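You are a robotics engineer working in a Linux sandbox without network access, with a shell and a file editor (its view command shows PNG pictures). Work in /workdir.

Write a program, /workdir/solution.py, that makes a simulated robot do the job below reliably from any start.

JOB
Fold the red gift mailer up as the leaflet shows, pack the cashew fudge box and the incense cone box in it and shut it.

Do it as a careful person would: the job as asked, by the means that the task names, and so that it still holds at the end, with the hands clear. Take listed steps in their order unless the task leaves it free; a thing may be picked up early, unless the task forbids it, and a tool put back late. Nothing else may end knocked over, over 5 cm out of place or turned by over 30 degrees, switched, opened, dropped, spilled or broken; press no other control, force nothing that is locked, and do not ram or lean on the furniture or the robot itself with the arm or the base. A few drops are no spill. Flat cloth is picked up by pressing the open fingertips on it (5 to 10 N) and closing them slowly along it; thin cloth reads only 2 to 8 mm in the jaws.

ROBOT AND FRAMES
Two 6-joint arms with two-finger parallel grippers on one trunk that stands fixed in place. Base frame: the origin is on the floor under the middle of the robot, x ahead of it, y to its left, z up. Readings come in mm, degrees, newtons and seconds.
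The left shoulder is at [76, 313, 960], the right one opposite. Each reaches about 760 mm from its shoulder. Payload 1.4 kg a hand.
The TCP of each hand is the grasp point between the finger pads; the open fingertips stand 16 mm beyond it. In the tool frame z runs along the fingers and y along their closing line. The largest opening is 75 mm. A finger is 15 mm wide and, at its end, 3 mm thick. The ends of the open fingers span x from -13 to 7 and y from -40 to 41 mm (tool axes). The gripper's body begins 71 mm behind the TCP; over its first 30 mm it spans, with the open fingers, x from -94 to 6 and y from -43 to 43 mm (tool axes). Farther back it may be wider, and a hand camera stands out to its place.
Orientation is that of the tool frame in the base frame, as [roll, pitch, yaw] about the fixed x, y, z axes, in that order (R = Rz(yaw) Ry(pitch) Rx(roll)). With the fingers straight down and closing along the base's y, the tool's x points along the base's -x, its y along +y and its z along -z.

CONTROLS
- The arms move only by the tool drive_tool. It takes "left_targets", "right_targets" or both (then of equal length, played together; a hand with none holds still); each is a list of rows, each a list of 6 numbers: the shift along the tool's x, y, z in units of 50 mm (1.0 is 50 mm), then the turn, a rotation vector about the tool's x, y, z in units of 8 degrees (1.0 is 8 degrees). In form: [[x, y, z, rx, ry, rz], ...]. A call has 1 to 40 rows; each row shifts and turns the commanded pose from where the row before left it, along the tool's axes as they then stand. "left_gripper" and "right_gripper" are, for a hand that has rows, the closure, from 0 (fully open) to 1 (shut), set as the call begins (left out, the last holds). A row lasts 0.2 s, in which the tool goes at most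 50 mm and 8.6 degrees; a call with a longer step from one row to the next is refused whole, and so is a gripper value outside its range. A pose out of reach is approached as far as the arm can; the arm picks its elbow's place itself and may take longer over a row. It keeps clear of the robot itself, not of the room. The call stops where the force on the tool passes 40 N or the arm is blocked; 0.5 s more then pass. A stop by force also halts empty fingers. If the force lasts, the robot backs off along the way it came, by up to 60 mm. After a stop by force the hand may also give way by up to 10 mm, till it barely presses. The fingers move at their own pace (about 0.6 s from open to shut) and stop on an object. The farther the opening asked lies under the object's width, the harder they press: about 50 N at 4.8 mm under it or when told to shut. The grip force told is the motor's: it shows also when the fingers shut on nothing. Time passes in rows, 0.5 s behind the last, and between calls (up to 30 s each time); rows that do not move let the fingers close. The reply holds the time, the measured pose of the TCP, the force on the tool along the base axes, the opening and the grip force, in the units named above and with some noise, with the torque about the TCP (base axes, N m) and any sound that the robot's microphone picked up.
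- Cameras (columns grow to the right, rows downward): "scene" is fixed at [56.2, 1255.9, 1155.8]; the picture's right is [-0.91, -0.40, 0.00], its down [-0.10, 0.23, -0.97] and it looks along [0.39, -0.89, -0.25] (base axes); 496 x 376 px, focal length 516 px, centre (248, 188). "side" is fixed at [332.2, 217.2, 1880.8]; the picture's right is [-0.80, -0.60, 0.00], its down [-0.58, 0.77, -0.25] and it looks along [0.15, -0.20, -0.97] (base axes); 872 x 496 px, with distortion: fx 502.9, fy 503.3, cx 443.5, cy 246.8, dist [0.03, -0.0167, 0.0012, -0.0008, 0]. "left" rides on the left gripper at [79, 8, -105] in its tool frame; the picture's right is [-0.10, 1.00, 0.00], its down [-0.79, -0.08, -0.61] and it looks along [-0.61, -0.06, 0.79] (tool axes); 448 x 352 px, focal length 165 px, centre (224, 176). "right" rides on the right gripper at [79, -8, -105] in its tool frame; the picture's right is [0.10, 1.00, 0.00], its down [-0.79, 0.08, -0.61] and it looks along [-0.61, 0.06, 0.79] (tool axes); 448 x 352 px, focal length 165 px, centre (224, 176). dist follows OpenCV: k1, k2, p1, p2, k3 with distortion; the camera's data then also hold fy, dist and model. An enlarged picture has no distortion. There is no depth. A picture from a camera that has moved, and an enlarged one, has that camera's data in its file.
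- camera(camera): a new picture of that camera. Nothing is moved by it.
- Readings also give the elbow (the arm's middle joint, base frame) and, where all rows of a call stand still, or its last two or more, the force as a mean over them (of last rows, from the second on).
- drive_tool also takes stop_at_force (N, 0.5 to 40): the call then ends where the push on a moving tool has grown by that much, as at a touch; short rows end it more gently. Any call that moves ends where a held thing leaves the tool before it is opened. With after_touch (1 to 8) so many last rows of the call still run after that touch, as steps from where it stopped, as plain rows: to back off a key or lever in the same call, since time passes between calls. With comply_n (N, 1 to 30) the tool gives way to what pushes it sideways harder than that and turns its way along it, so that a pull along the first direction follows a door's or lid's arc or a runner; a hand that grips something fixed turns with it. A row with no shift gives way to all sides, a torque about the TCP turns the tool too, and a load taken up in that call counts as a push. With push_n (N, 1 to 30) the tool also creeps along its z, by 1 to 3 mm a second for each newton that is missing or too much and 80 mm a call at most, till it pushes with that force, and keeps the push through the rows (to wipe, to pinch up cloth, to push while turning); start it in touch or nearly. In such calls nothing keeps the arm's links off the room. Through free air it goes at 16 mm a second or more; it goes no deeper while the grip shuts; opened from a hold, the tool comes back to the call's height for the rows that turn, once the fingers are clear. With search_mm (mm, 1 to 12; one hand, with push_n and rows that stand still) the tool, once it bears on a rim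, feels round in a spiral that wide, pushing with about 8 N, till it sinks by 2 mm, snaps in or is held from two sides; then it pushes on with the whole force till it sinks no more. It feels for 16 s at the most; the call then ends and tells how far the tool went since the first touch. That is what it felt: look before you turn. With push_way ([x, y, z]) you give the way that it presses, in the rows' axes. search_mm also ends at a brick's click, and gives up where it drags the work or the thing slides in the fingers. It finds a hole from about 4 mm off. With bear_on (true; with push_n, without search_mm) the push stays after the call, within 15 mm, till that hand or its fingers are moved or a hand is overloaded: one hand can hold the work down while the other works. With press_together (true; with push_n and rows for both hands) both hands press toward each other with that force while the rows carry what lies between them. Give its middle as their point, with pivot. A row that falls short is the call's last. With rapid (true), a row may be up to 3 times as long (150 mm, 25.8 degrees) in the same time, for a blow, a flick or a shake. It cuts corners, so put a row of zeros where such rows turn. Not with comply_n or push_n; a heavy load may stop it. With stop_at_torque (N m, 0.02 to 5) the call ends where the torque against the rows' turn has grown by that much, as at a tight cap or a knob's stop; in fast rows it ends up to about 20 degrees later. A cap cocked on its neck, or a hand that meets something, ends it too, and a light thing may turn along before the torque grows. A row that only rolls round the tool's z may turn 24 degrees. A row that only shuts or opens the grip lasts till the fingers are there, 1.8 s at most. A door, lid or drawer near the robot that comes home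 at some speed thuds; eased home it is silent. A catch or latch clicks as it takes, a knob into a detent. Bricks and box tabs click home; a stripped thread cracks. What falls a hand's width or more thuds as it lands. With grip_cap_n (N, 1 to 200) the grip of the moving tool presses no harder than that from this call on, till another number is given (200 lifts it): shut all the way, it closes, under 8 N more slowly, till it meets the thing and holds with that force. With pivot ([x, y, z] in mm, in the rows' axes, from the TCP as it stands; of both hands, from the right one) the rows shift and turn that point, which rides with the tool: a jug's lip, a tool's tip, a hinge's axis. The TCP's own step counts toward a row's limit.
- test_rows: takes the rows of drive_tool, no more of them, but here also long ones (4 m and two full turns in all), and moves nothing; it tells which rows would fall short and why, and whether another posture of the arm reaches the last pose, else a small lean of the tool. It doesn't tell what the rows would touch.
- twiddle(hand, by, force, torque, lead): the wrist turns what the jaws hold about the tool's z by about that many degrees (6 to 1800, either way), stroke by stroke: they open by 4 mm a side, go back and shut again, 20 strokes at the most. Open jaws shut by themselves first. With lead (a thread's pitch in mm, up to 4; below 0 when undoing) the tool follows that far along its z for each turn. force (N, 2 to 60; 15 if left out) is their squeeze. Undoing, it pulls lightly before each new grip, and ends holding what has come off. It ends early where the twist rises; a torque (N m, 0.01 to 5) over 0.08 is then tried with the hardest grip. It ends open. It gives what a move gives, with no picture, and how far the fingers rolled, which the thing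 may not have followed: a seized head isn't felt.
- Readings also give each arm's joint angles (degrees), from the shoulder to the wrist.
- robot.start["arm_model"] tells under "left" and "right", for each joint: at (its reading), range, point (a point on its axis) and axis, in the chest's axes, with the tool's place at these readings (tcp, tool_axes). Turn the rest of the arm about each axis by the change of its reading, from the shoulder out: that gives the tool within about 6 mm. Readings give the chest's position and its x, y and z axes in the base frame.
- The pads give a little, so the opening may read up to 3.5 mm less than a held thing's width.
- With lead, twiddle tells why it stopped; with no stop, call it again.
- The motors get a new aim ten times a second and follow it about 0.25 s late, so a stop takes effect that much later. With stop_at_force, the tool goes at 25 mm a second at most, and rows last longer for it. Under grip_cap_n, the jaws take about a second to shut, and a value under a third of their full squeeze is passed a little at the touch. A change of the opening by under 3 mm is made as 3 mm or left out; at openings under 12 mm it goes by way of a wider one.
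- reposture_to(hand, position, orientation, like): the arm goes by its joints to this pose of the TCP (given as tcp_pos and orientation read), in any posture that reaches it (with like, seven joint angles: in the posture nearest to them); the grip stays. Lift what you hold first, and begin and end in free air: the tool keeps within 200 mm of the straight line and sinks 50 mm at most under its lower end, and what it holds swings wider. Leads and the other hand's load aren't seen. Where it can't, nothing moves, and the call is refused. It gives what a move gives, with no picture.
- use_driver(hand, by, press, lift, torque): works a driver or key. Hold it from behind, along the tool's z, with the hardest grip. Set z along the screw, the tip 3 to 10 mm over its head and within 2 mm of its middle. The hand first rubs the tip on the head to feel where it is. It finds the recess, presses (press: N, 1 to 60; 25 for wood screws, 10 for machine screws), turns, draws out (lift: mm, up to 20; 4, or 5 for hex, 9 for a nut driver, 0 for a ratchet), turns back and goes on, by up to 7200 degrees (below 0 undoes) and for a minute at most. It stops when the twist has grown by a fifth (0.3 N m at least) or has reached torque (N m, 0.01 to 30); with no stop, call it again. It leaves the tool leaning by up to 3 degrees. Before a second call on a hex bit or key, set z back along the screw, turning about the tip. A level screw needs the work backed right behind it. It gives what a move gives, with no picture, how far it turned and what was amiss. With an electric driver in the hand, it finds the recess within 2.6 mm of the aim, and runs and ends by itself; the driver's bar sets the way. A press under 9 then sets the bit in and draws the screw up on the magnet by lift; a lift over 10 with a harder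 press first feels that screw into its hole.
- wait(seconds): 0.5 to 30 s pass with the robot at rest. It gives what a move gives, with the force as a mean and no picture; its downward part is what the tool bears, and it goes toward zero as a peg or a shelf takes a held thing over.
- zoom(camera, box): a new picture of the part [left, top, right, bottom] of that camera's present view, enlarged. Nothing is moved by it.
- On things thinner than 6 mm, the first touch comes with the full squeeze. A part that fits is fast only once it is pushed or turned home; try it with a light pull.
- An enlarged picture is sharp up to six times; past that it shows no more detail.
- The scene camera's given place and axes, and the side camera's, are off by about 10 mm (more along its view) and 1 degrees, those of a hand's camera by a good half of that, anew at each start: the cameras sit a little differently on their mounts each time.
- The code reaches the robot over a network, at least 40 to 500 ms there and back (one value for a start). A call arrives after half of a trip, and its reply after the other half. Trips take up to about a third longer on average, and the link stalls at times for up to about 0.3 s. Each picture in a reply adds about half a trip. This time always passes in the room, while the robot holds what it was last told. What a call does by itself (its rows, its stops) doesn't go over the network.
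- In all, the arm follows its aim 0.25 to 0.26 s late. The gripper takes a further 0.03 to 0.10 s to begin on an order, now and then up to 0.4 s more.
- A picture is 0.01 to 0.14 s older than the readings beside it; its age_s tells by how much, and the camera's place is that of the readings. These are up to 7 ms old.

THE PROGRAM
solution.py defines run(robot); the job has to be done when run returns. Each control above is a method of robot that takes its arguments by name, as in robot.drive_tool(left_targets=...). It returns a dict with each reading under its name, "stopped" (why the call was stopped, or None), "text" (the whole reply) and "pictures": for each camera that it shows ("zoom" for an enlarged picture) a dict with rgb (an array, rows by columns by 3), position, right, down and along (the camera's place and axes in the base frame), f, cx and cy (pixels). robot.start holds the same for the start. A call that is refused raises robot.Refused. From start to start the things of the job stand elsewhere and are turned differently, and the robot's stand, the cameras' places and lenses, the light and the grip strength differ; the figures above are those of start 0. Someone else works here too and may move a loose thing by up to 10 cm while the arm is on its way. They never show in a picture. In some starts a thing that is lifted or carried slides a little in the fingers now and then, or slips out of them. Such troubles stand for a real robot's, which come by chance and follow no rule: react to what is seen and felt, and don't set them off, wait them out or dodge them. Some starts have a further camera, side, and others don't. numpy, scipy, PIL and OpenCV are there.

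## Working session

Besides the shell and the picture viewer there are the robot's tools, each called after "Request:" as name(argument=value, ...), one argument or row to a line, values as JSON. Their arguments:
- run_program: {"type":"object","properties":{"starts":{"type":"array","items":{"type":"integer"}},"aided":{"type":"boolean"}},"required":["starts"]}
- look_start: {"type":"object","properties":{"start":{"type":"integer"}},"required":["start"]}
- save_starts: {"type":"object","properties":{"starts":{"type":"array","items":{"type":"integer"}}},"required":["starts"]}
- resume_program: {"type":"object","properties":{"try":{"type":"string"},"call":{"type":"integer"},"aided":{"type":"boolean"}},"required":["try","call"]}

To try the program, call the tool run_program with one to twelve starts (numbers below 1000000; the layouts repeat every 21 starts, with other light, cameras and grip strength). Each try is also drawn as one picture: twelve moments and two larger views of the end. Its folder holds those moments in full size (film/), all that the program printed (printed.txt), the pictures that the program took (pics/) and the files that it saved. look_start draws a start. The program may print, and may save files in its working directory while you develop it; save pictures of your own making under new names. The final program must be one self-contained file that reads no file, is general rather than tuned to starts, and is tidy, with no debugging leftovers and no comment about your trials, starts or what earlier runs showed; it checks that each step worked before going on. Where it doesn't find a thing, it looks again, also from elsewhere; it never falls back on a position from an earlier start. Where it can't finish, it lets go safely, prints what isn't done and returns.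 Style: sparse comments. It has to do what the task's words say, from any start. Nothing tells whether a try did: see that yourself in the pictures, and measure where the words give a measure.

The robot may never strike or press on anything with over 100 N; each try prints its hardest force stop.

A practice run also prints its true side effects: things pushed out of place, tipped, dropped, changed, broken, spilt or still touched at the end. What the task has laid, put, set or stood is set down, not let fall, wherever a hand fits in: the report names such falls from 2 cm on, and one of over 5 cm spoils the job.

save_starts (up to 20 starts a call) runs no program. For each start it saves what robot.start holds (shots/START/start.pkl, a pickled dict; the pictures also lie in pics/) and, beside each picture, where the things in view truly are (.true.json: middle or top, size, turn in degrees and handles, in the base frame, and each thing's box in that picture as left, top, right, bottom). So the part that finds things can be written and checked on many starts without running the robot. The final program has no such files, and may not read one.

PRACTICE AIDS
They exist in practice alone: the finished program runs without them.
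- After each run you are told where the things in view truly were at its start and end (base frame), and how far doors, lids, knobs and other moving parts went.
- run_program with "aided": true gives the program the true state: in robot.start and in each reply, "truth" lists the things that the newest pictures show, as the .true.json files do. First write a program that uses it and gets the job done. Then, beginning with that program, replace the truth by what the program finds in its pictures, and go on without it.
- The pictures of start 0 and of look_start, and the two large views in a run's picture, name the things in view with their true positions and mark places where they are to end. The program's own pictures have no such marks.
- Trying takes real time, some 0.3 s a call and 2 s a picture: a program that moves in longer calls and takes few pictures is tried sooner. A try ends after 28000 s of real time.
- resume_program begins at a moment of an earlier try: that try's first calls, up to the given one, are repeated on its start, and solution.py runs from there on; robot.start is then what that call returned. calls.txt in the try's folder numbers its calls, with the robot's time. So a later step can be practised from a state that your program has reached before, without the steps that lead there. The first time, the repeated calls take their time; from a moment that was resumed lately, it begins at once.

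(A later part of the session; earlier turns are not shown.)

View /workdir/shots/0/pics/000_side.png

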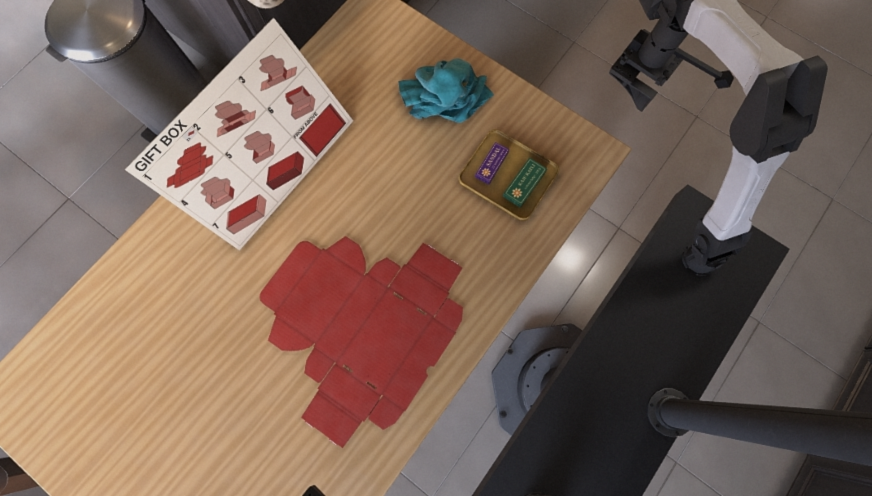

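```bash
cd /workdir; cat > /tmp/a.py <<'E'
import json,glob,pickle,cv2,numpy as np
for s in [14,4]:
    T={}
    for f in glob.glob(f'shots/{s}/pics/*.true.json'):
        for t in json.load(open(f))['things']:
            T[t['name']]=t
    print('==',s, len(T))
    for n,t in T.items():
        print('  ',{k:v for k,v in t.items() if k!='box'})
ims=[]
for s in range(20):
    d=pickle.load(open(f'shots/{s}/start.pkl','rb'))
    print(s,{k:(v['rgb'].shape[:2],np.round(v['position']).tolist(),round(v['f'])) for k,v in d['pictures'].items() if k in('side','scene')}, d['left_tcp_pos'],d['right_tcp_pos'],d['chest position'])
    im=cv2.imread(f'shots/{s}/pics/000_side.png'); im=cv2.resize(im,(480,273)); cv2.putText(im,str(s),(5,25),0,0.9,(0,255,255),2); ims.append(im)
cv2.imwrite('/tmp/all.png',np.vstack([np.hstack(ims[i*4:i*4+4]) for i in range(5)]))
E
python3 /tmp/a.py
cat > solution.py <<'E'
def run(robot):
    print(robot.start.get('truth'))
    r=robot.zoom(camera='side',box=[120,10,360,250])
    r=robot.zoom(camera='side',box=[250,225,480,455])
    r=robot.zoom(camera='scene',box=[30,100,190,230])
    r=robot.zoom(camera='side',box=[295,330,415,450])
    r=robot.zoom(camera='side',box=[255,230,385,360])
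    print(r['text'])
    print({k:(v if k!='rgb' else v.shape) for k,v in r['pictures']['zoom'].items()})
    print([m for m in dir(robot) if not m.startswith('_')])
E
```

```text
== 14 16
   {'name': 'red gift mailer', 'centre': [395.0, 202.0, 741.0], 'size': [206.0, 123.0, 3.0], 'yaw': 0.0, 'tilt': 0, 'foot_top_z': [740.0, 743.0]}
   {'name': 'cashew fudge box', 'centre': [389.0, -85.0, 753.0], 'size': [115.0, 52.0, 18.0], 'yaw': 72.0, 'tilt': 0, 'foot_top_z': [744.0, 762.0]}
   {'name': 'red gift mailer inside', 'top': [395.0, 206.0, 743.0], 'size': [162.0, 96.0], 'yaw': 0.0}
   {'name': 'incense cone box', 'centre': [300.0, -59.0, 752.0], 'size': [100.0, 40.0, 17.0], 'yaw': 77.0, 'tilt': 0, 'foot_top_z': [744.0, 761.0]}
   {'name': 'gold gift tray', 'centre': [346.0, -72.0, 746.0], 'size': [170.0, 200.0, 13.0], 'yaw': 74.0, 'tilt': 0, 'foot_top_z': [740.0, 753.0]}
   {'name': 'red gift mailer left lid wing', 'centre': [280.0, 388.0, 741.0], 'handles': [[258.0, 401.0, 741.0]], 'moves': 'turns', 'axis': [0.0, 1.0, 0.0], 'pivot': [304.0, 385.0, 741.0], 'now': 0.0, 'shut_open': [90.0, 0.0]}
   {'name': 'red gift mailer front wall', 'centre': [395.0, 109.0, 741.0], 'moves': 'turns', 'axis': [-1.0, 0.0, 0.0], 'pivot': [395.0, 141.0, 741.0], 'now': 0.0, 'shut_open': [90.0, 0.0]}
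   {'name': 'red gift mailer left front ear', 'centre': [267.0, 111.0, 741.0], 'handles': [[245.0, 115.0, 741.0]], 'moves': 'turns', 'axis': [0.0, 1.0, 0.0], 'pivot': [295.0, 109.0, 741.0], 'now': -0.0, 'shut_open': [90.0, 0.0]}
   {'name': 'red gift mailer tuck flap', 'centre': [396.0, 474.0, 741.0], 'handles': [[396.0, 494.0, 741.0]], 'moves': 'turns', 'axis': [1.0, 0.0, 0.0], 'pivot': [396.0, 446.0, 741.0], 'now': -0.0, 'shut_open': [90.0, 0.0]}
   {'name': 'red gift mailer lid', 'centre': [396.0, 387.0, 741.0], 'moves': 'turns', 'axis': [1.0, 0.0, 0.0], 'pivot': [395.0, 327.0, 741.0], 'now': 0.0, 'shut_open': [90.0, 0.0]}
   {'name': 'red gift mailer left back ear', 'centre': [268.0, 294.0, 741.0], 'handles': [[246.0, 290.0, 741.0]], 'moves': 'turns', 'axis': [0.0, 1.0, 0.0], 'pivot': [295.0, 296.0, 741.0], 'now': 0.0, 'shut_open': [90.0, 0.0]}
   {'name': 'red gift mailer right front ear', 'centre': [522.0, 110.0, 741.0], 'handles': [[544.0, 114.0, 741.0]], 'moves': 'turns', 'axis': [0.0, -1.0, 0.0], 'pivot': [495.0, 108.0, 741.0], 'now': -0.0, 'shut_open': [90.0, 0.0]}
   {'name': 'red gift mailer left outer wall', 'centre': [260.0, 203.0, 741.0], 'moves': 'turns', 'axis': [0.0, 1.0, 0.0], 'pivot': [292.0, 202.0, 741.0], 'now': -0.0, 'shut_open': [90.0, 0.0]}
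   {'name': 'red gift mailer left wall top', 'centre': [225.0, 203.0, 741.0], 'moves': 'turns', 'axis': [0.0, 1.0, 0.0], 'pivot': [229.0, 203.0, 741.0], 'now': -0.0, 'shut_open': [90.0, 0.0]}
   {'name': 'red gift mailer back wall', 'centre': [395.0, 295.0, 741.0], 'moves': 'turns', 'axis': [1.0, 0.0, 0.0], 'pivot': [395.0, 264.0, 741.0], 'now': -0.0, 'shut_open': [90.0, 0.0]}
   {'name': 'red gift mailer left inner wall', 'centre': [191.0, 203.0, 741.0], 'handles': [[168.0, 203.0, 741.0]], 'moves': 'turns', 'axis': [0.0, 1.0, 0.0], 'pivot': [222.0, 203.0, 741.0], 'now': -0.0, 'shut_open': [90.0, 0.0]}
== 4 16
   {'name': 'red gift mailer', 'centre': [405.0, 277.0, 741.0], 'size': [206.0, 123.0, 3.0], 'yaw': -39.0, 'tilt': 0, 'foot_top_z': [740.0, 743.0]}
   {'name': 'cashew fudge box', 'centre': [380.0, -206.0, 753.0], 'size': [115.0, 52.0, 18.0], 'yaw': 1.0, 'tilt': 0, 'foot_top_z': [744.0, 762.0]}
   {'name': 'red gift mailer inside', 'top': [407.0, 280.0, 743.0], 'size': [162.0, 96.0], 'yaw': -39.0}
   {'name': 'incense cone box', 'centre': [376.0, -113.0, 752.0], 'size': [100.0, 40.0, 17.0], 'yaw': 6.0, 'tilt': 0, 'foot_top_z': [744.0, 761.0]}
   {'name': 'gold gift tray', 'centre': [378.0, -161.0, 746.0], 'size': [170.0, 200.0, 13.0], 'yaw': 3.0, 'tilt': 0, 'foot_top_z': [740.0, 753.0]}
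   {'name': 'red gift mailer front wall', 'centre': [347.0, 204.0, 741.0], 'moves': 'turns', 'axis': [-0.78, 0.63, 0.0], 'pivot': [366.0, 229.0, 741.0], 'now': 0.0, 'shut_open': [90.0, 0.0]}
   {'name': 'red gift mailer left front ear', 'centre': [248.0, 285.0, 741.0], 'handles': [[234.0, 302.0, 741.0]], 'moves': 'turns', 'axis': [0.63, 0.78, 0.0], 'pivot': [268.0, 267.0, 741.0], 'now': -0.0, 'shut_open': [90.0, 0.0]}
   {'name': 'red gift mailer left outer wall', 'centre': [300.0, 361.0, 741.0], 'moves': 'turns', 'axis': [0.63, 0.78, 0.0], 'pivot': [325.0, 342.0, 741.0], 'now': 0.0, 'shut_open': [90.0, 0.0]}
   {'name': 'red gift mailer right front ear', 'centre': [446.0, 125.0, 741.0], 'handles': [[466.0, 114.0, 741.0]], 'moves': 'turns', 'axis': [-0.63, -0.78, 0.0], 'pivot': [424.0, 141.0, 741.0], 'now': -0.0, 'shut_open': [90.0, 0.0]}
   {'name': 'red gift mailer left wall top', 'centre': [273.0, 383.0, 741.0], 'moves': 'turns', 'axis': [0.63, 0.78, 0.0], 'pivot': [276.0, 381.0, 741.0], 'now': 0.0, 'shut_open': [90.0, 0.0]}
   {'name': 'red gift mailer right outer wall', 'centre': [510.0, 192.0, 741.0], 'moves': 'turns', 'axis': [-0.63, -0.78, 0.0], 'pivot': [485.0, 212.0, 741.0], 'now': 0.0, 'shut_open': [90.0, 0.0]}
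   {'name': 'red gift mailer back wall', 'centre': [464.0, 349.0, 741.0], 'moves': 'turns', 'axis': [0.78, -0.63, 0.0], 'pivot': [444.0, 324.0, 741.0], 'now': -0.0, 'shut_open': [90.0, 0.0]}
   {'name': 'red gift mailer left inner wall', 'centre': [246.0, 405.0, 741.0], 'handles': [[228.0, 420.0, 741.0]], 'moves': 'turns', 'axis': [0.63, 0.78, 0.0], 'pivot': [270.0, 385.0, 741.0], 'now': 0.0, 'shut_open': [90.0, 0.0]}
   {'name': 'red gift mailer right wall top', 'centre': [537.0, 170.0, 741.0], 'moves': 'turns', 'axis': [-0.63, -0.78, 0.0], 'pivot': [534.0, 172.0, 741.0], 'now': 0.0, 'shut_open': [90.0, 0.0]}
   {'name': 'red gift mailer left back ear', 'centre': [364.0, 428.0, 741.0], 'handles': [[344.0, 439.0, 741.0]], 'moves': 'turns', 'axis': [0.63, 0.78, 0.0], 'pivot': [386.0, 412.0, 741.0], 'now': 0.0, 'shut_open': [90.0, 0.0]}
   {'name': 'red gift mailer right back ear', 'centre': [562.0, 268.0, 741.0], 'handles': [[576.0, 251.0, 741.0]], 'moves': 'turns', 'axis': [-0.63, -0.78, 0.0], 'pivot': [542.0, 287.0, 741.0], 'now': 0.0, 'shut_open': [90.0, 0.0]}
0 {'scene': ((376, 496), [56.0, 1256.0, 1156.0], 516), 'side': ((496, 872), [332.0, 217.0, 1881.0], 503)} [313.4, 541.7, 952.4] [337.7, -507.5, 953.4] [-0.2, -0.0, 959.9]
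1 {'scene': ((376, 496), [410.0, -912.0, 1146.0], 516), 'side': ((496, 872), [455.0, 76.0, 1928.0], 506)} [290.2, 560.4, 952.8] [283.1, -431.4, 949.9] [0.0, 0.0, 960.0]
2 {'scene': ((376, 496), [1198.0, 659.0, 1324.0], 516), 'side': ((496, 872), [118.0, 114.0, 1869.0], 548)} [265.2, 579.3, 951.7] [368.5, -454.4, 953.2] [-0.0, 0.1, 959.9]
3 {'scene': ((376, 496), [125.0, 1595.0, 1456.0], 516), 'side': ((496, 872), [262.0, -15.0, 1802.0], 487)} [336.9, 508.0, 951.9] [305.2, -132.4, 951.5] [0.0, -0.1, 960.2]
4 {'scene': ((376, 496), [-83.0, 1310.0, 1195.0], 516), 'side': ((496, 872), [280.0, 458.0, 1804.0], 599)} [328.8, 218.4, 976.6] [325.4, -76.1, 950.7] [0.0, 0.1, 960.0]
5 {'scene': ((376, 496), [441.0, 903.0, 1292.0], 460), 'side': ((496, 872), [398.0, 264.0, 1869.0], 590)} [256.7, 467.1, 996.8] [332.4, -514.9, 953.9] [0.0, 0.0, 960.0]
6 {'scene': ((376, 496), [-190.0, 1464.0, 1483.0], 516), 'side': ((496, 872), [364.0, 112.0, 1864.0], 467)} [345.6, 192.9, 950.4] [355.4, -483.3, 950.4] [0.0, 0.0, 960.1]
7 {'scene': ((376, 496), [506.0, -832.0, 1268.0], 467), 'side': ((496, 872), [302.0, -230.0, 1791.0], 468)} [372.2, 299.5, 950.5] [293.4, -414.7, 948.6] [-0.0, 0.2, 960.0]
8 {'scene': ((376, 496), [108.0, -1180.0, 1256.0], 516), 'side': ((496, 872), [124.0, 298.0, 2185.0], 668)} [272.4, 447.1, 1005.2] [332.2, -212.2, 975.3] [0.1, 0.0, 960.1]
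9 {'scene': ((376, 496), [-87.0, 823.0, 1132.0], 406), 'side': ((496, 872), [336.0, -143.0, 1810.0], 484)} [347.1, 327.1, 951.0] [308.5, -374.6, 977.3] [0.1, -0.0, 960.0]
10 {'scene': ((376, 496), [237.0, 854.0, 1295.0], 374), 'side': ((496, 872), [277.0, 416.0, 2173.0], 668)} [342.6, 201.0, 971.9] [344.7, -498.2, 956.6] [-0.1, 0.1, 960.0]
11 {'scene': ((376, 496), [910.0, 702.0, 1184.0], 454), 'side': ((496, 872), [221.0, -309.0, 1759.0], 478)} [299.8, 392.5, 950.9] [294.6, -263.2, 1014.0] [0.1, -0.2, 960.0]
12 {'scene': ((376, 496), [521.0, 945.0, 1152.0], 437), 'side': ((496, 872), [461.0, 256.0, 2196.0], 576)} [351.7, 243.2, 980.7] [279.1, -440.3, 980.7] [0.0, 0.0, 960.0]
13 {'scene': ((376, 496), [547.0, 1038.0, 1278.0], 409), 'side': ((496, 872), [168.0, 498.0, 2176.0], 645)} [306.3, 250.3, 949.8] [306.4, -379.3, 946.0] [0.0, -0.0, 960.1]
14 {'scene': ((376, 496), [248.0, -694.0, 1110.0], 516), 'side': ((496, 872), [97.0, 261.0, 1768.0], 617)} [218.5, 506.9, 998.5] [325.3, -77.3, 951.1] [-0.1, 0.1, 960.1]
15 {'scene': ((376, 496), [374.0, -940.0, 1234.0], 477), 'side': ((496, 872), [340.0, -200.0, 1849.0], 406)} [295.9, 404.2, 948.9] [212.9, -509.7, 985.0] [-0.0, -0.1, 959.8]
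16 {'scene': ((376, 496), [213.0, 909.0, 1139.0], 426), 'side': ((496, 872), [221.0, 203.0, 2180.0], 668)} [336.7, 205.4, 979.7] [286.5, -427.6, 974.6] [0.1, -0.1, 960.0]
17 {'scene': ((376, 496), [-178.0, 1077.0, 1437.0], 516), 'side': ((496, 872), [262.0, -215.0, 1873.0], 408)} [336.7, 203.6, 951.0] [348.7, -487.2, 952.3] [-0.0, -0.1, 960.0]
18 {'scene': ((376, 496), [-128.0, 1108.0, 1308.0], 516), 'side': ((496, 872), [262.0, 337.0, 1777.0], 624)} [311.2, 117.5, 951.2] [349.9, -181.7, 951.3] [-0.1, -0.2, 960.0]
19 {'scene': ((376, 496), [464.0, 907.0, 1258.0], 401), 'side': ((496, 872), [531.0, 106.0, 1860.0], 360)} [342.8, 190.4, 951.6] [288.6, -422.9, 949.3] [0.1, 0.1, 960.0]
```

Request:
run_program(
  starts=[0],
  aided=true,
)

```text
start 0: the program ran to its end; ended at 2 s after 5 calls; force stops 0; side effects: none; picture: runs/002_start0/film.png
truly, at the start (base frame, mm): red gift mailer middle [498.0, 226.0, 741.0], turned -86.0 degrees; cashew fudge box middle [460.0, -269.0, 753.0], turned -88.0 degrees; red gift mailer inside top [502.0, 226.0, 743.0], turned -86.0 degrees; incense cone box middle [553.0, -263.0, 752.0], turned -83.0 degrees; red gift mailer left inner wall middle [485.0, 430.0, 741.0], turned to 0.0 degrees (shut 90.0, open 0.0); red gift mailer left front ear middle [398.0, 348.0, 741.0], turned to -0.0 degrees (shut 90.0, open 0.0); red gift mailer left wall top middle [487.0, 396.0, 741.0], turned to 0.0 degrees (shut 90.0, open 0.0); red gift mailer left outer wall middle [489.0, 361.0, 741.0], turned to 0.0 degrees (shut 90.0, open 0.0); gold gift tray middle [505.0, -266.0, 746.0], turned -86.0 degrees; red gift mailer left back ear middle [581.0, 359.0, 741.0], turned to 0.0 degrees (shut 90.0, open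 0.0); red gift mailer front wall middle [405.0, 220.0, 741.0], turned to 0.0 degrees (shut 90.0, open 0.0)
truly, at the end (base frame, mm): red gift mailer middle [498.0, 226.0, 741.0], turned -86.0 degrees; cashew fudge box middle [460.0, -269.0, 753.0], turned -88.0 degrees; red gift mailer inside top [502.0, 226.0, 743.0], turned -86.0 degrees; incense cone box middle [553.0, -263.0, 752.0], turned -83.0 degrees; red gift mailer left inner wall middle [485.0, 430.0, 741.0], turned to 0.0 degrees (shut 90.0, open 0.0); red gift mailer left front ear middle [398.0, 348.0, 741.0], turned to -0.0 degrees (shut 90.0, open 0.0); red gift mailer left wall top middle [487.0, 396.0, 741.0], turned to 0.0 degrees (shut 90.0, open 0.0); red gift mailer left outer wall middle [489.0, 361.0, 741.0], turned to 0.0 degrees (shut 90.0, open 0.0); gold gift tray middle [505.0, -266.0, 746.0], turned -86.0 degrees; red gift mailer left back ear middle [581.0, 359.0, 741.0], turned to 0.0 degrees (shut 90.0, open 0.0); red gift mailer front wall middle [405.0, 220.0, 741.0], turned to 0.0 degrees (shut 90.0, open 0.0)
truly, parts that move: red gift mailer left inner wall turns from 90 (shut) to 0 (open) degrees: 0 at the start, 0 to 0 on the way, 0 at the end; red gift mailer left front ear turns from 90 (shut) to 0 (open) degrees: -0 at the start, -0 to -0 on the way, -0 at the end; red gift mailer left wall top turns from 90 (shut) to 0 (open) degrees: 0 at the start, 0 to 0 on the way, 0 at the end; red gift mailer left outer wall turns from 90 (shut) to 0 (open) degrees: 0 at the start, 0 to 0 on the way, 0 at the end; red gift mailer left back ear turns from 90 (shut) to 0 (open) degrees: 0 at the start, 0 to 0 on the way, 0 at the end; red gift mailer front wall turns from 90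 (shut) to 0 (open) degrees: 0 at the start, 0 to 0 on the way, 0 at the end
[{'name': 'red gift mailer', 'centre': [498.0, 226.0, 741.0], 'size': [206.0, 123.0, 3.0], 'yaw': -86.0, 'tilt': 0, 'foot_top_z': [740.0, 743.0]}, {'name': 'cashew fudge box', 'centre': [460.0, -269.0, 753.0], 'size': [115.0, 52.0, 18.0], 'yaw': -88.0, 'tilt': 0, 'foot_top_z': [744.0, 762.0]}, {'name': 'red gift mailer inside', 'top': [502.0, 226.0, 743.0], 'size': [162.0, 96.0], 'yaw': -86.0}, {'name': 'incense cone box', 'centre': [553.0, -263.0, 752.0], 'size': [100.0, 40.0, 17.0], 'yaw': -83.0, 'tilt': 0, 'foot_top_z': [744.0, 761.0]}, {'name': 'red gift mailer left inner wall', 'centre': [485.0, 430.0, 741.0], 'handles': [[484.0, 453.0, 741.0]], 'moves': 'turns', 'axis': [1.0, 0.06, 0.0], 'pivot': [487.0, 399.0, 741.0], 'now': 0.0, 'shut_open': [90.0, 0.0]}, {'name': 'red gift mailer left front ear', 'centre': [398.0, 348.0, 741.0], 'handles': [[401.0, 370.0, 741.0]], 'moves': 'turns', 'axis': [1.0, 0.06, 0.0], 'pivot': [398.0, 320.0, 741.0], 'now': -0.0, 'shut_open': [90.0, 0.0]}, {'name': 'red gift mailer left wall top', 'centre': [487.0, 396.0, 741.0], 'moves': 'turns', 'axis': [1.0, 0.06, 0.0], 'pivot': [487.0, 392.0, 741.0], 'now': 0.0, 'shut_open': [90.0, 0.0]}, {'name': 'red gift mailer left outer wall', 'centre': [489.0, 361.0, 741.0], 'moves': 'turns', 'axis': [1.0, 0.06, 0.0], 'pivot': [491.0, 329.0, 741.0], 'now': 0.0, 'shut_open': [90.0, 0.0]}, {'name': 'gold gift tray', 'centre': [505.0, -266.0, 746.0], 'size': [170.0, 200.0, 13.0], 'yaw': -86.0, 'tilt': 0, 'foot_top_z': [740.0, 753.0]}, {'name': 'red gift mailer left back ear', 'centre': [581.0, 359.0, 741.0], 'handles': [[576.0, 380.0, 741.0]], 'moves': 'turns', 'axis': [1.0, 0.06, 0.0], 'pivot': [585.0, 331.0, 741.0], 'now':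 0.0, 'shut_open': [90.0, 0.0]}, {'name': 'red gift mailer front wall', 'centre': [405.0, 220.0, 741.0], 'moves': 'turns', 'axis': [-0.06, 1.0, 0.0], 'pivot': [436.0, 222.0, 741.0], 'now': 0.0, 'shut_open': [90.0, 0.0]}]
3.86 times; it has an f, cx and cy of its own
{'position': array([ 332.2,  217.2, 1880.8]), 'right': array([-0.7995, -0.6007,  0.    ]), 'down': array([-0.5823,  0.7749, -0.2458]), 'along': array([ 0.1477, -0.1965, -0.9693]), 'f': 1941.4, 'cx': 910.5, 'cy': 64.7, 'age_s': 0.087, 'rgb': (500, 872, 3)}
['Refused', 'start']
```

View /tmp/all.png

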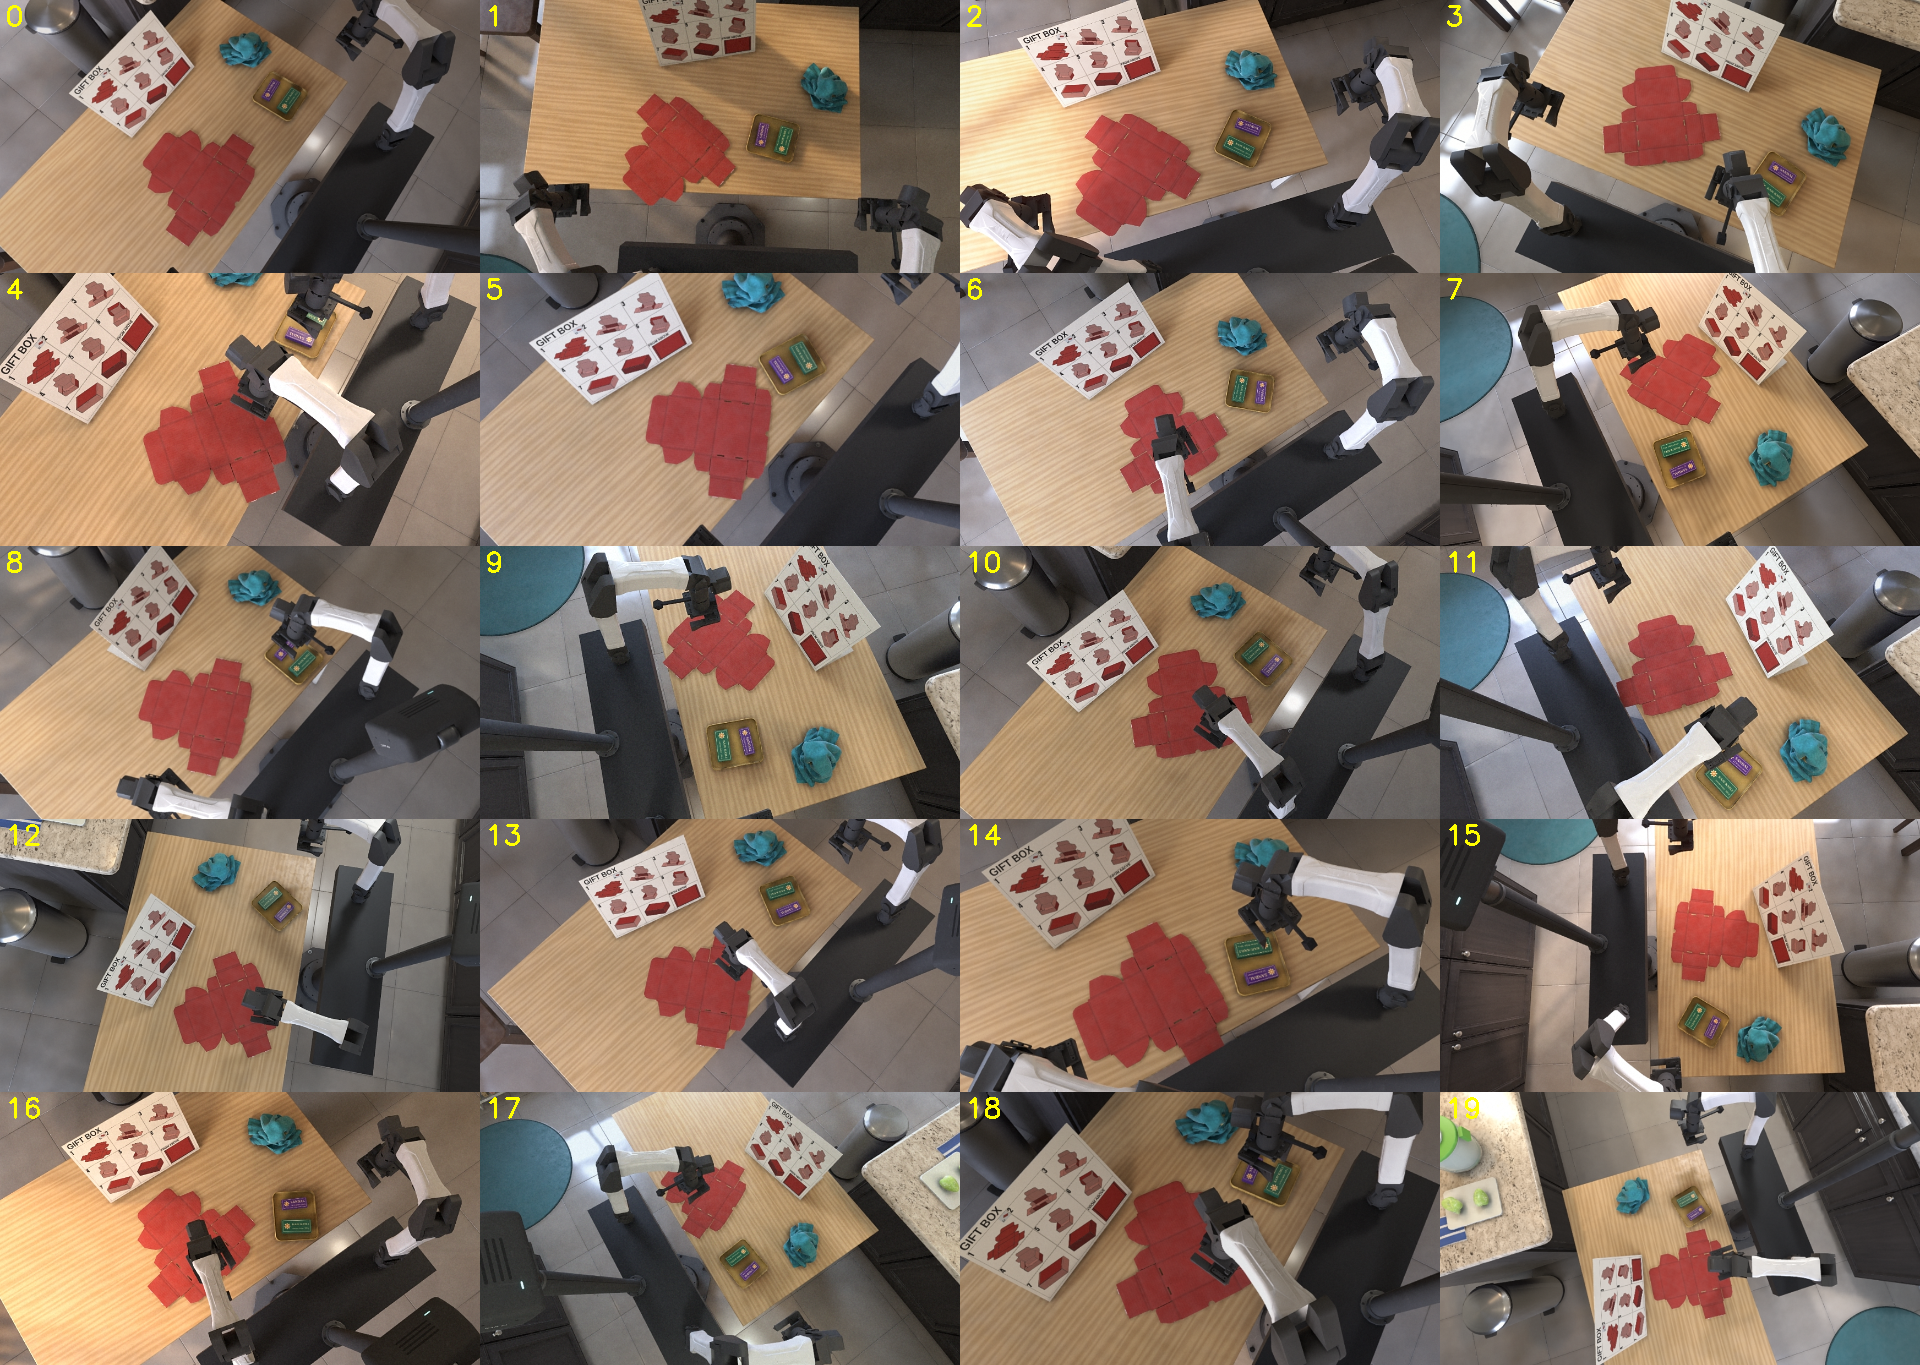

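```bash
cd /workdir; ls -R runs; cat runs/002_start0/calls.txt
```

```text
runs:
002_start0

runs/002_start0:
calls.txt
film
film.png
pics
printed.txt
solution.py

runs/002_start0/film:
00_0s.png
01_0s.png
02_0s.png
03_0s.png
04_0s.png
05_0s.png
06_2s.png
07_2s.png
08_2s.png
09_2s.png
10_2s.png
11_2s.png

runs/002_start0/pics:
000_left.json
000_left.png
000_right.json
000_right.png
000_scene.json
000_scene.png
000_side.json
000_side.png
001_zoom.json
001_zoom.png
002_zoom.json
002_zoom.png
003_zoom.json
003_zoom.png
004_zoom.json
004_zoom.png
005_zoom.json
005_zoom.png
1 0.2 s zoom
2 0.7 s zoom
3 1.1 s zoom
4 1.5 s zoom
5 1.9 s zoom
```

View /workdir/runs/002_start0/pics/001_zoom.png

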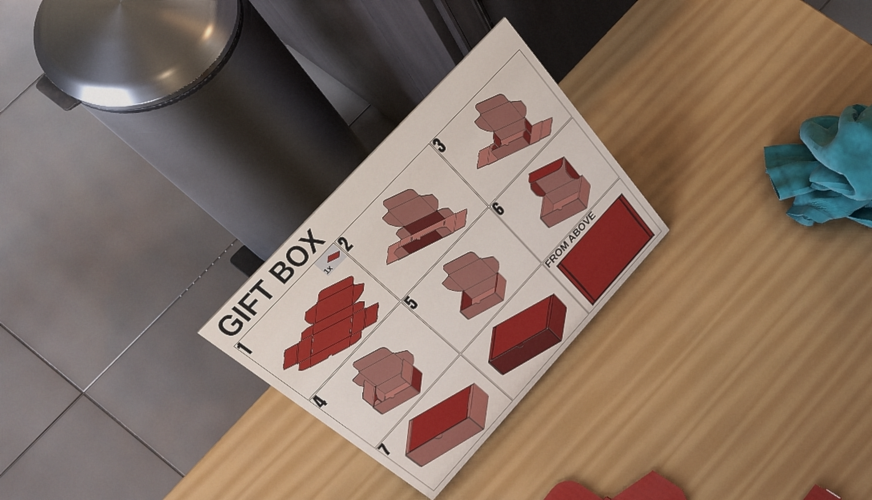

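View /workdir/runs/002_start0/pics/002_zoom.png

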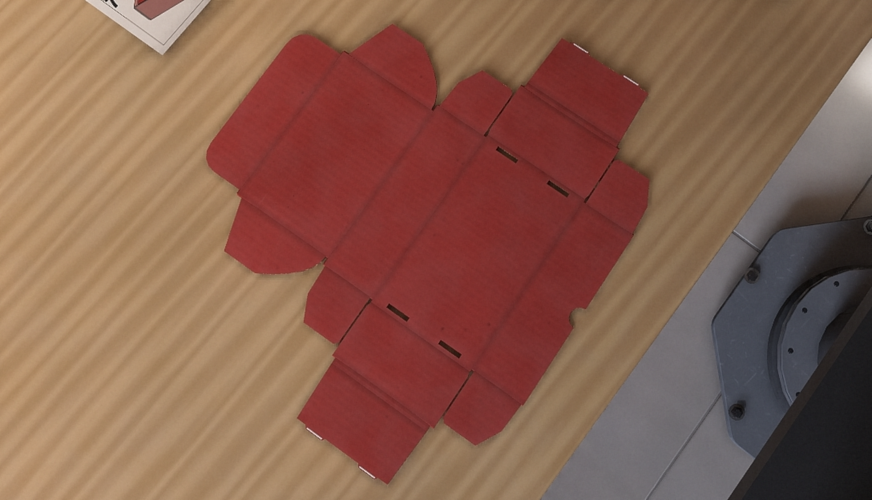

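View /workdir/runs/002_start0/film.png

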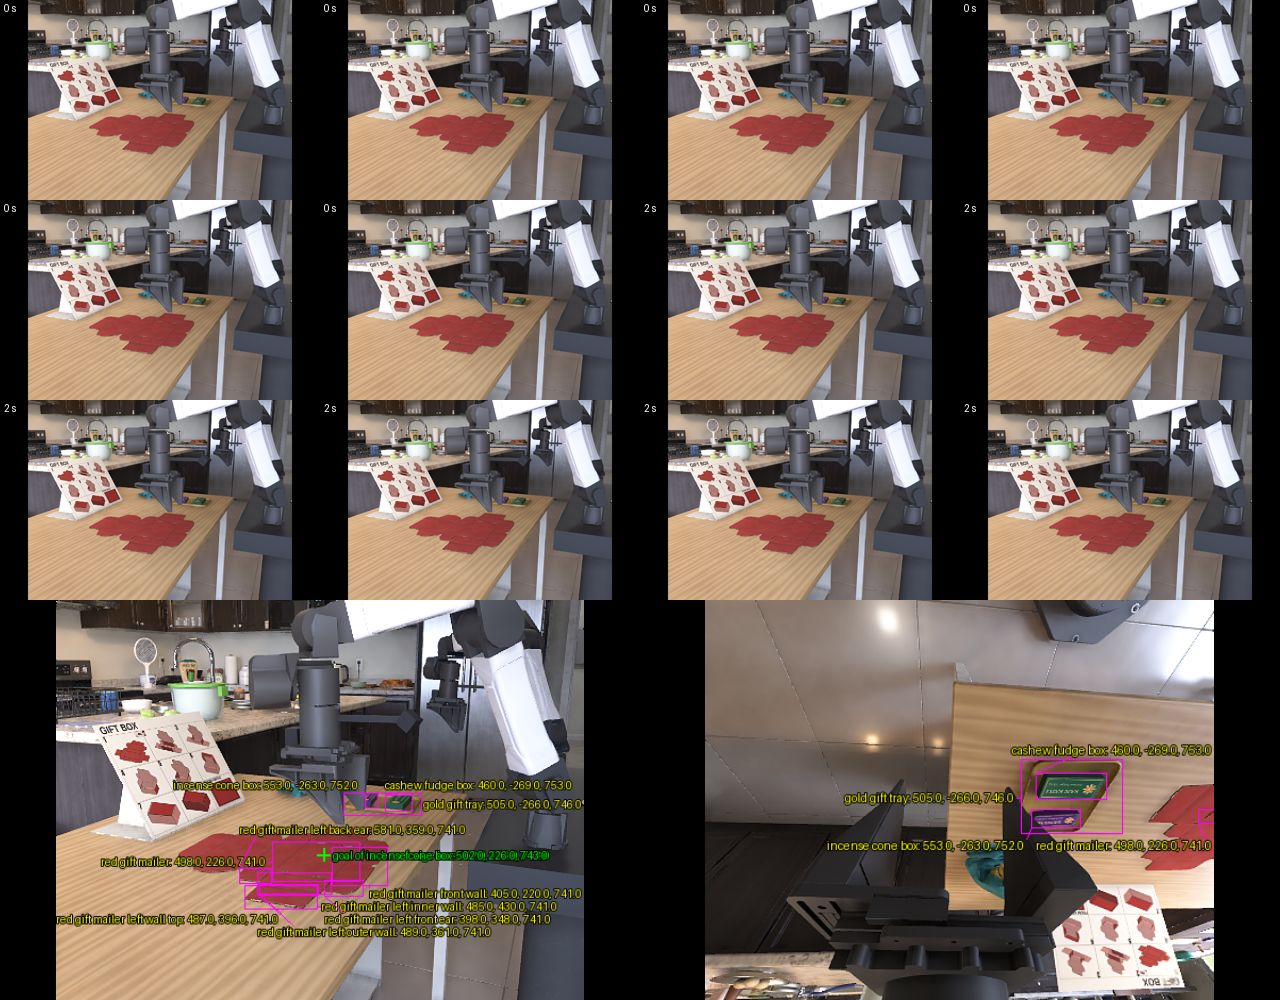

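```bash
cd /workdir; cat > solution.py <<'E'
def run(robot):
    for y in (0,80,160,220):
        for x in (0,135):
            robot.zoom(camera='side',box=[x,y,x+145,y+83])
    robot.zoom(camera='side',box=[380,80,560,270])
    robot.zoom(camera='side',box=[500,0,700,130])
E
```

```text
(no output)
```

Request:
run_program(
  starts=[4],
  aided=true,
)

```text
start 4: the program ran to its end; ended at 3 s after 10 calls; force stops 0; side effects: none; picture: runs/003_start4/film.png
truly, at the start (base frame, mm): red gift mailer middle [405.0, 277.0, 741.0], turned -39.0 degrees; cashew fudge box middle [380.0, -206.0, 753.0], turned 1.0 degrees; red gift mailer inside top [407.0, 280.0, 743.0], turned -39.0 degrees; incense cone box middle [376.0, -113.0, 752.0], turned 6.0 degrees; gold gift tray middle [378.0, -161.0, 746.0], turned 3.0 degrees; red gift mailer front wall middle [347.0, 204.0, 741.0], turned to 0.0 degrees (shut 90.0, open 0.0); red gift mailer left front ear middle [248.0, 285.0, 741.0], turned to -0.0 degrees (shut 90.0, open 0.0); red gift mailer left outer wall middle [300.0, 361.0, 741.0], turned to 0.0 degrees (shut 90.0, open 0.0); red gift mailer right front ear middle [446.0, 125.0, 741.0], turned to -0.0 degrees (shut 90.0, open 0.0); red gift mailer left wall top middle [273.0, 383.0, 741.0], turned to 0.0 degrees (shut 90.0, open 0.0); red gift mailer right outer wall middle [510.0, 192.0, 741.0], turned to 0.0 degrees (shut 90.0, open 0.0); red gift mailer back wall middle [464.0, 349.0, 741.0], turned to -0.0 degrees (shut 90.0, open 0.0); red gift mailer left inner wall middle [246.0, 405.0, 741.0], turned to 0.0 degrees (shut 90.0, open 0.0); red gift mailer right wall top middle [537.0, 170.0, 741.0], turned to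 0.0 degrees (shut 90.0, open 0.0); red gift mailer left back ear middle [364.0, 428.0, 741.0], turned to 0.0 degrees (shut 90.0, open 0.0); red gift mailer right back ear middle [562.0, 268.0, 741.0], turned to 0.0 degrees (shut 90.0, open 0.0)
truly, at the end (base frame, mm): red gift mailer middle [405.0, 277.0, 741.0], turned -39.0 degrees; cashew fudge box middle [380.0, -206.0, 753.0], turned 1.0 degrees; red gift mailer inside top [407.0, 280.0, 743.0], turned -39.0 degrees; incense cone box middle [376.0, -113.0, 752.0], turned 6.0 degrees; gold gift tray middle [378.0, -161.0, 746.0], turned 3.0 degrees; red gift mailer front wall middle [347.0, 204.0, 741.0], turned to 0.0 degrees (shut 90.0, open 0.0); red gift mailer left front ear middle [248.0, 285.0, 741.0], turned to -0.0 degrees (shut 90.0, open 0.0); red gift mailer left outer wall middle [300.0, 361.0, 741.0], turned to 0.0 degrees (shut 90.0, open 0.0); red gift mailer right front ear middle [446.0, 125.0, 741.0], turned to -0.0 degrees (shut 90.0, open 0.0); red gift mailer left wall top middle [273.0, 383.0, 741.0], turned to 0.0 degrees (shut 90.0, open 0.0); red gift mailer right outer wall middle [510.0, 192.0, 741.0], turned to 0.0 degrees (shut 90.0, open 0.0); red gift mailer back wall middle [464.0, 349.0, 741.0], turned to -0.0 degrees (shut 90.0, open 0.0); red gift mailer left inner wall middle [246.0, 405.0, 741.0], turned to 0.0 degrees (shut 90.0, open 0.0); red gift mailer right wall top middle [537.0, 170.0, 741.0], turned to 0.0 degrees (shut 90.0, open 0.0); red gift mailer left back ear middle [364.0, 428.0, 741.0], turned to 0.0 degrees (shut 90.0, open 0.0); red gift mailer right back ear middle [562.0, 268.0, 741.0], turned to 0.0 degrees (shut 90.0, open 0.0)
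truly, parts that move: red gift mailer front wall turns from 90 (shut) to 0 (open) degrees: 0 at the start, 0 to 0 on the way, 0 at the end; red gift mailer left front ear turns from 90 (shut) to 0 (open) degrees: -0 at the start, -0 to -0 on the way, -0 at the end; red gift mailer left outer wall turns from 90 (shut) to 0 (open) degrees: 0 at the start, 0 to 0 on the way, 0 at the end; red gift mailer right front ear turns from 90 (shut) to 0 (open) degrees: -0 at the start, -0 to -0 on the way, -0 at the end; red gift mailer left wall top turns from 90 (shut) to 0 (open) degrees: 0 at the start, 0 to 0 on the way, 0 at the end; red gift mailer right outer wall turns from 90 (shut) to 0 (open) degrees: 0 at the start, 0 to 0 on the way, 0 at the end; red gift mailer back wall turns from 90 (shut) to 0 (open) degrees: -0 at the start, -0 to -0 on the way, -0 at the end; red gift mailer left inner wall turns from 90 (shut) to 0 (open) degrees: 0 at the start, 0 to 0 on the way, 0 at the end
```

```bash
cd /workdir; cat > /tmp/a.py <<'E'
import json,cv2,numpy as np
R='runs/003_start4/pics/'
s=json.load(open(R+'000_side.json'))
K=6
can=np.zeros((310*K,300*K,3),np.uint8)
for i in range(1,9):
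    j=json.load(open(R+f'{i:03d}_zoom.json')); im=cv2.imread(R+f'{i:03d}_zoom.png')
    a=s['f']*K/j['f']
    M=np.array([[a,0,s['cx']*K-a*j['cx']],[0,a,s['cy']*K-a*j['cy']]])
    w=cv2.warpAffine(im,M,can.shape[1::-1]); m=cv2.erode((w.sum(2)>0).astype(np.uint8),np.ones((3,3)))>0; can[m]=w[m]
src=np.float32([[0,192],[128,-5],[290,85],[158,270]])*K
cv2.imwrite('/tmp/can.png',can)
H=cv2.getPerspectiveTransform(src,np.float32([[0,0],[1500,0],[1500,1150],[0,1150]]))
cv2.imwrite('/tmp/leaf.png',cv2.warpPerspective(can,H,(1500,1150)))
E
python3 /tmp/a.py
```

```text
(no output)
```

View /tmp/leaf.png

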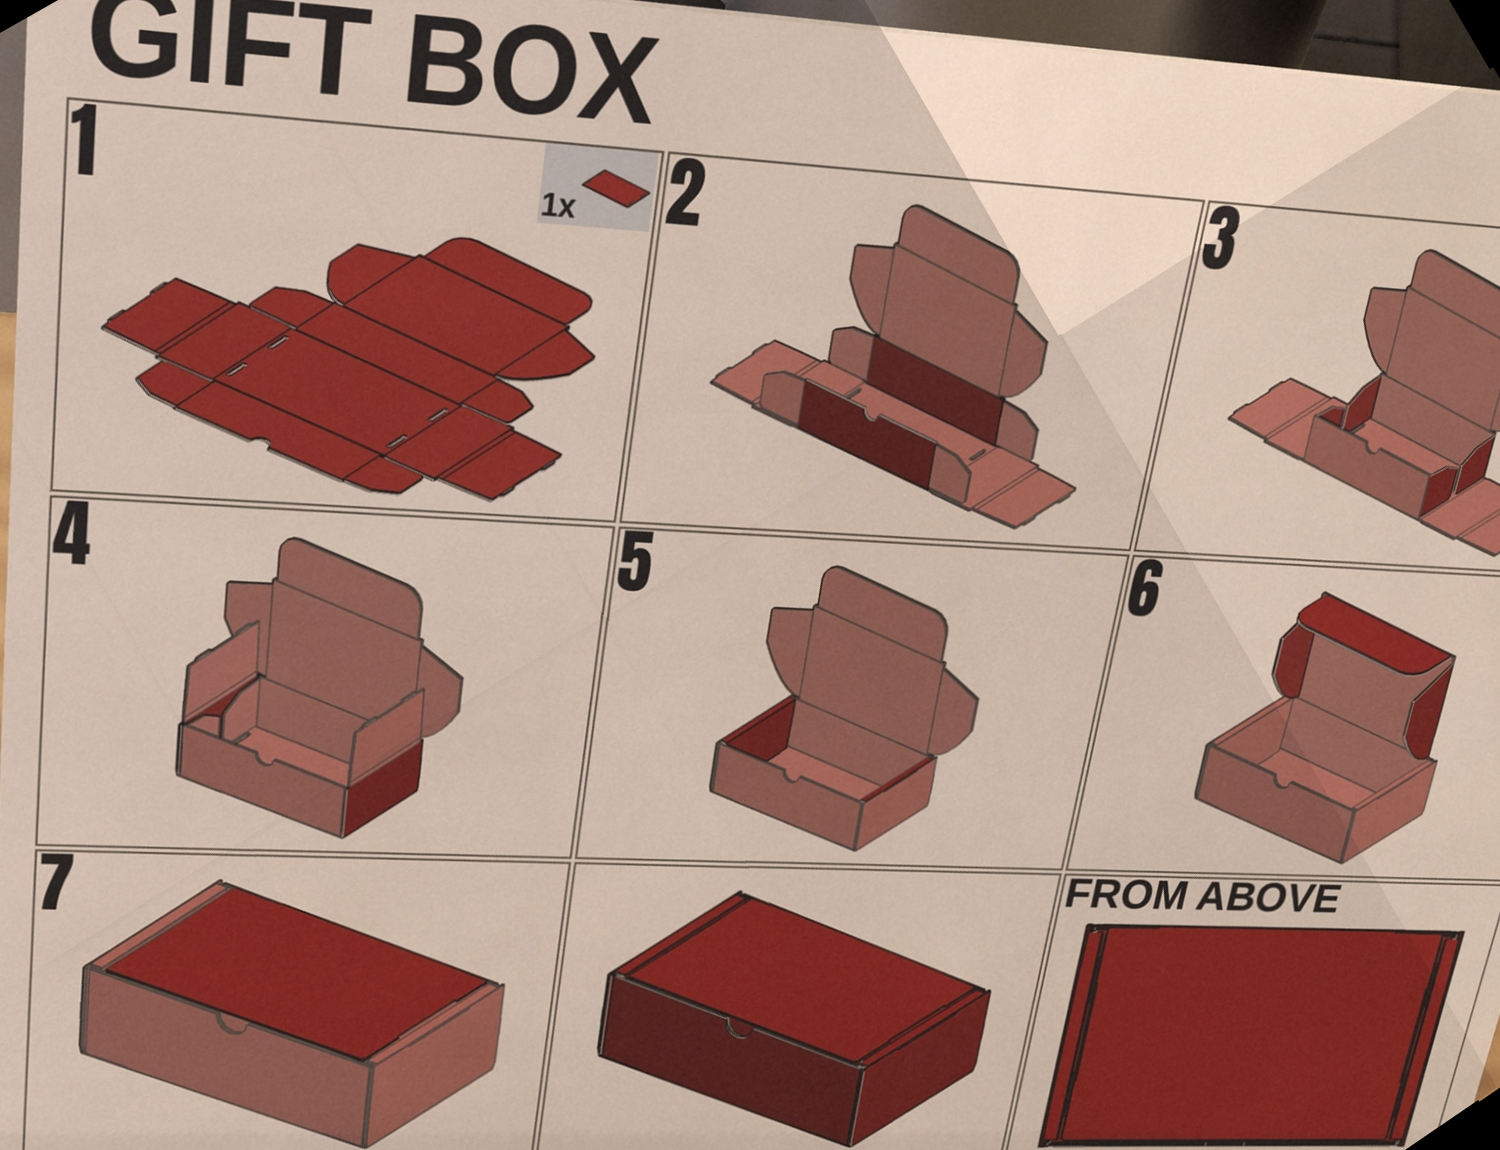

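View /workdir/runs/003_start4/pics/009_zoom.png

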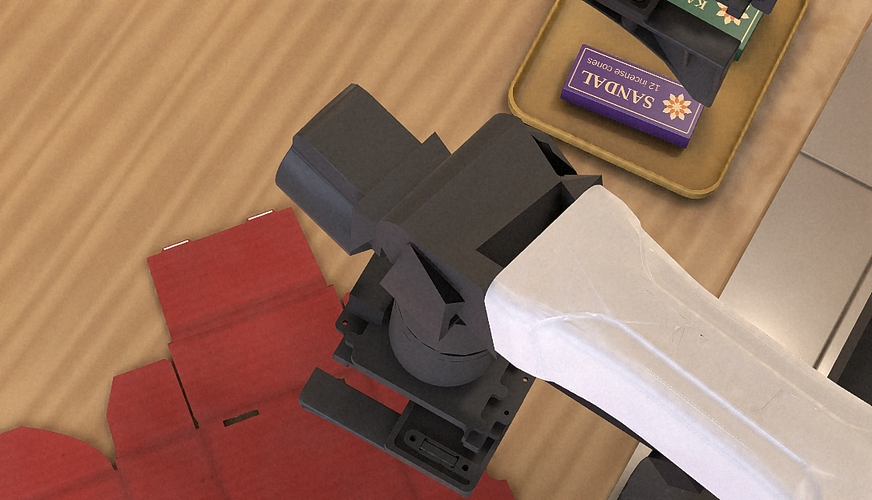

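Request:
save_starts(
  starts=[21,22,23,24,25,26,27,28,29,30,1001,1002,1003,1004,1005,1006,500000,500001,500002,999999],
)

```text
shots/21: start.pkl, pics/000_scene.true.json, pics/000_right.true.json, pics/000_left.true.json, pics/000_side.true.json
shots/22: start.pkl, pics/000_scene.true.json, pics/000_right.true.json, pics/000_left.true.json, pics/000_side.true.json
shots/23: start.pkl, pics/000_scene.true.json, pics/000_right.true.json, pics/000_left.true.json, pics/000_side.true.json
shots/24: start.pkl, pics/000_scene.true.json, pics/000_right.true.json, pics/000_left.true.json, pics/000_side.true.json
shots/25: start.pkl, pics/000_scene.true.json, pics/000_right.true.json, pics/000_left.true.json, pics/000_side.true.json
shots/26: start.pkl, pics/000_scene.true.json, pics/000_right.true.json, pics/000_left.true.json, pics/000_side.true.json
shots/27: start.pkl, pics/000_scene.true.json, pics/000_right.true.json, pics/000_left.true.json, pics/000_side.true.json
shots/28: start.pkl, pics/000_scene.true.json, pics/000_right.true.json, pics/000_left.true.json, pics/000_side.true.json
shots/29: start.pkl, pics/000_scene.true.json, pics/000_right.true.json, pics/000_left.true.json, pics/000_side.true.json
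shots/30: start.pkl, pics/000_scene.true.json, pics/000_right.true.json, pics/000_left.true.json, pics/000_side.true.json
shots/1001: start.pkl, pics/000_scene.true.json, pics/000_right.true.json, pics/000_left.true.json, pics/000_side.true.json
shots/1002: start.pkl, pics/000_scene.true.json, pics/000_right.true.json, pics/000_left.true.json, pics/000_side.true.json
shots/1003: start.pkl, pics/000_scene.true.json, pics/000_right.true.json, pics/000_left.true.json, pics/000_side.true.json
shots/1004: start.pkl, pics/000_scene.true.json, pics/000_right.true.json, pics/000_left.true.json, pics/000_side.true.json
shots/1005: start.pkl, pics/000_scene.true.json, pics/000_right.true.json, pics/000_left.true.json, pics/000_side.true.json
shots/1006: start.pkl, pics/000_scene.true.json, pics/000_right.true.json, pics/000_left.true.json, pics/000_side.true.json
shots/500000: start.pkl, pics/000_scene.true.json, pics/000_right.true.json, pics/000_left.true.json, pics/000_side.true.json
shots/500001: start.pkl, pics/000_scene.true.json, pics/000_right.true.json, pics/000_left.true.json, pics/000_side.true.json
shots/500002: start.pkl, pics/000_scene.true.json, pics/000_right.true.json, pics/000_left.true.json, pics/000_side.true.json
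shots/999999: start.pkl, pics/000_scene.true.json, pics/000_right.true.json, pics/000_left.true.json, pics/000_side.true.json
```

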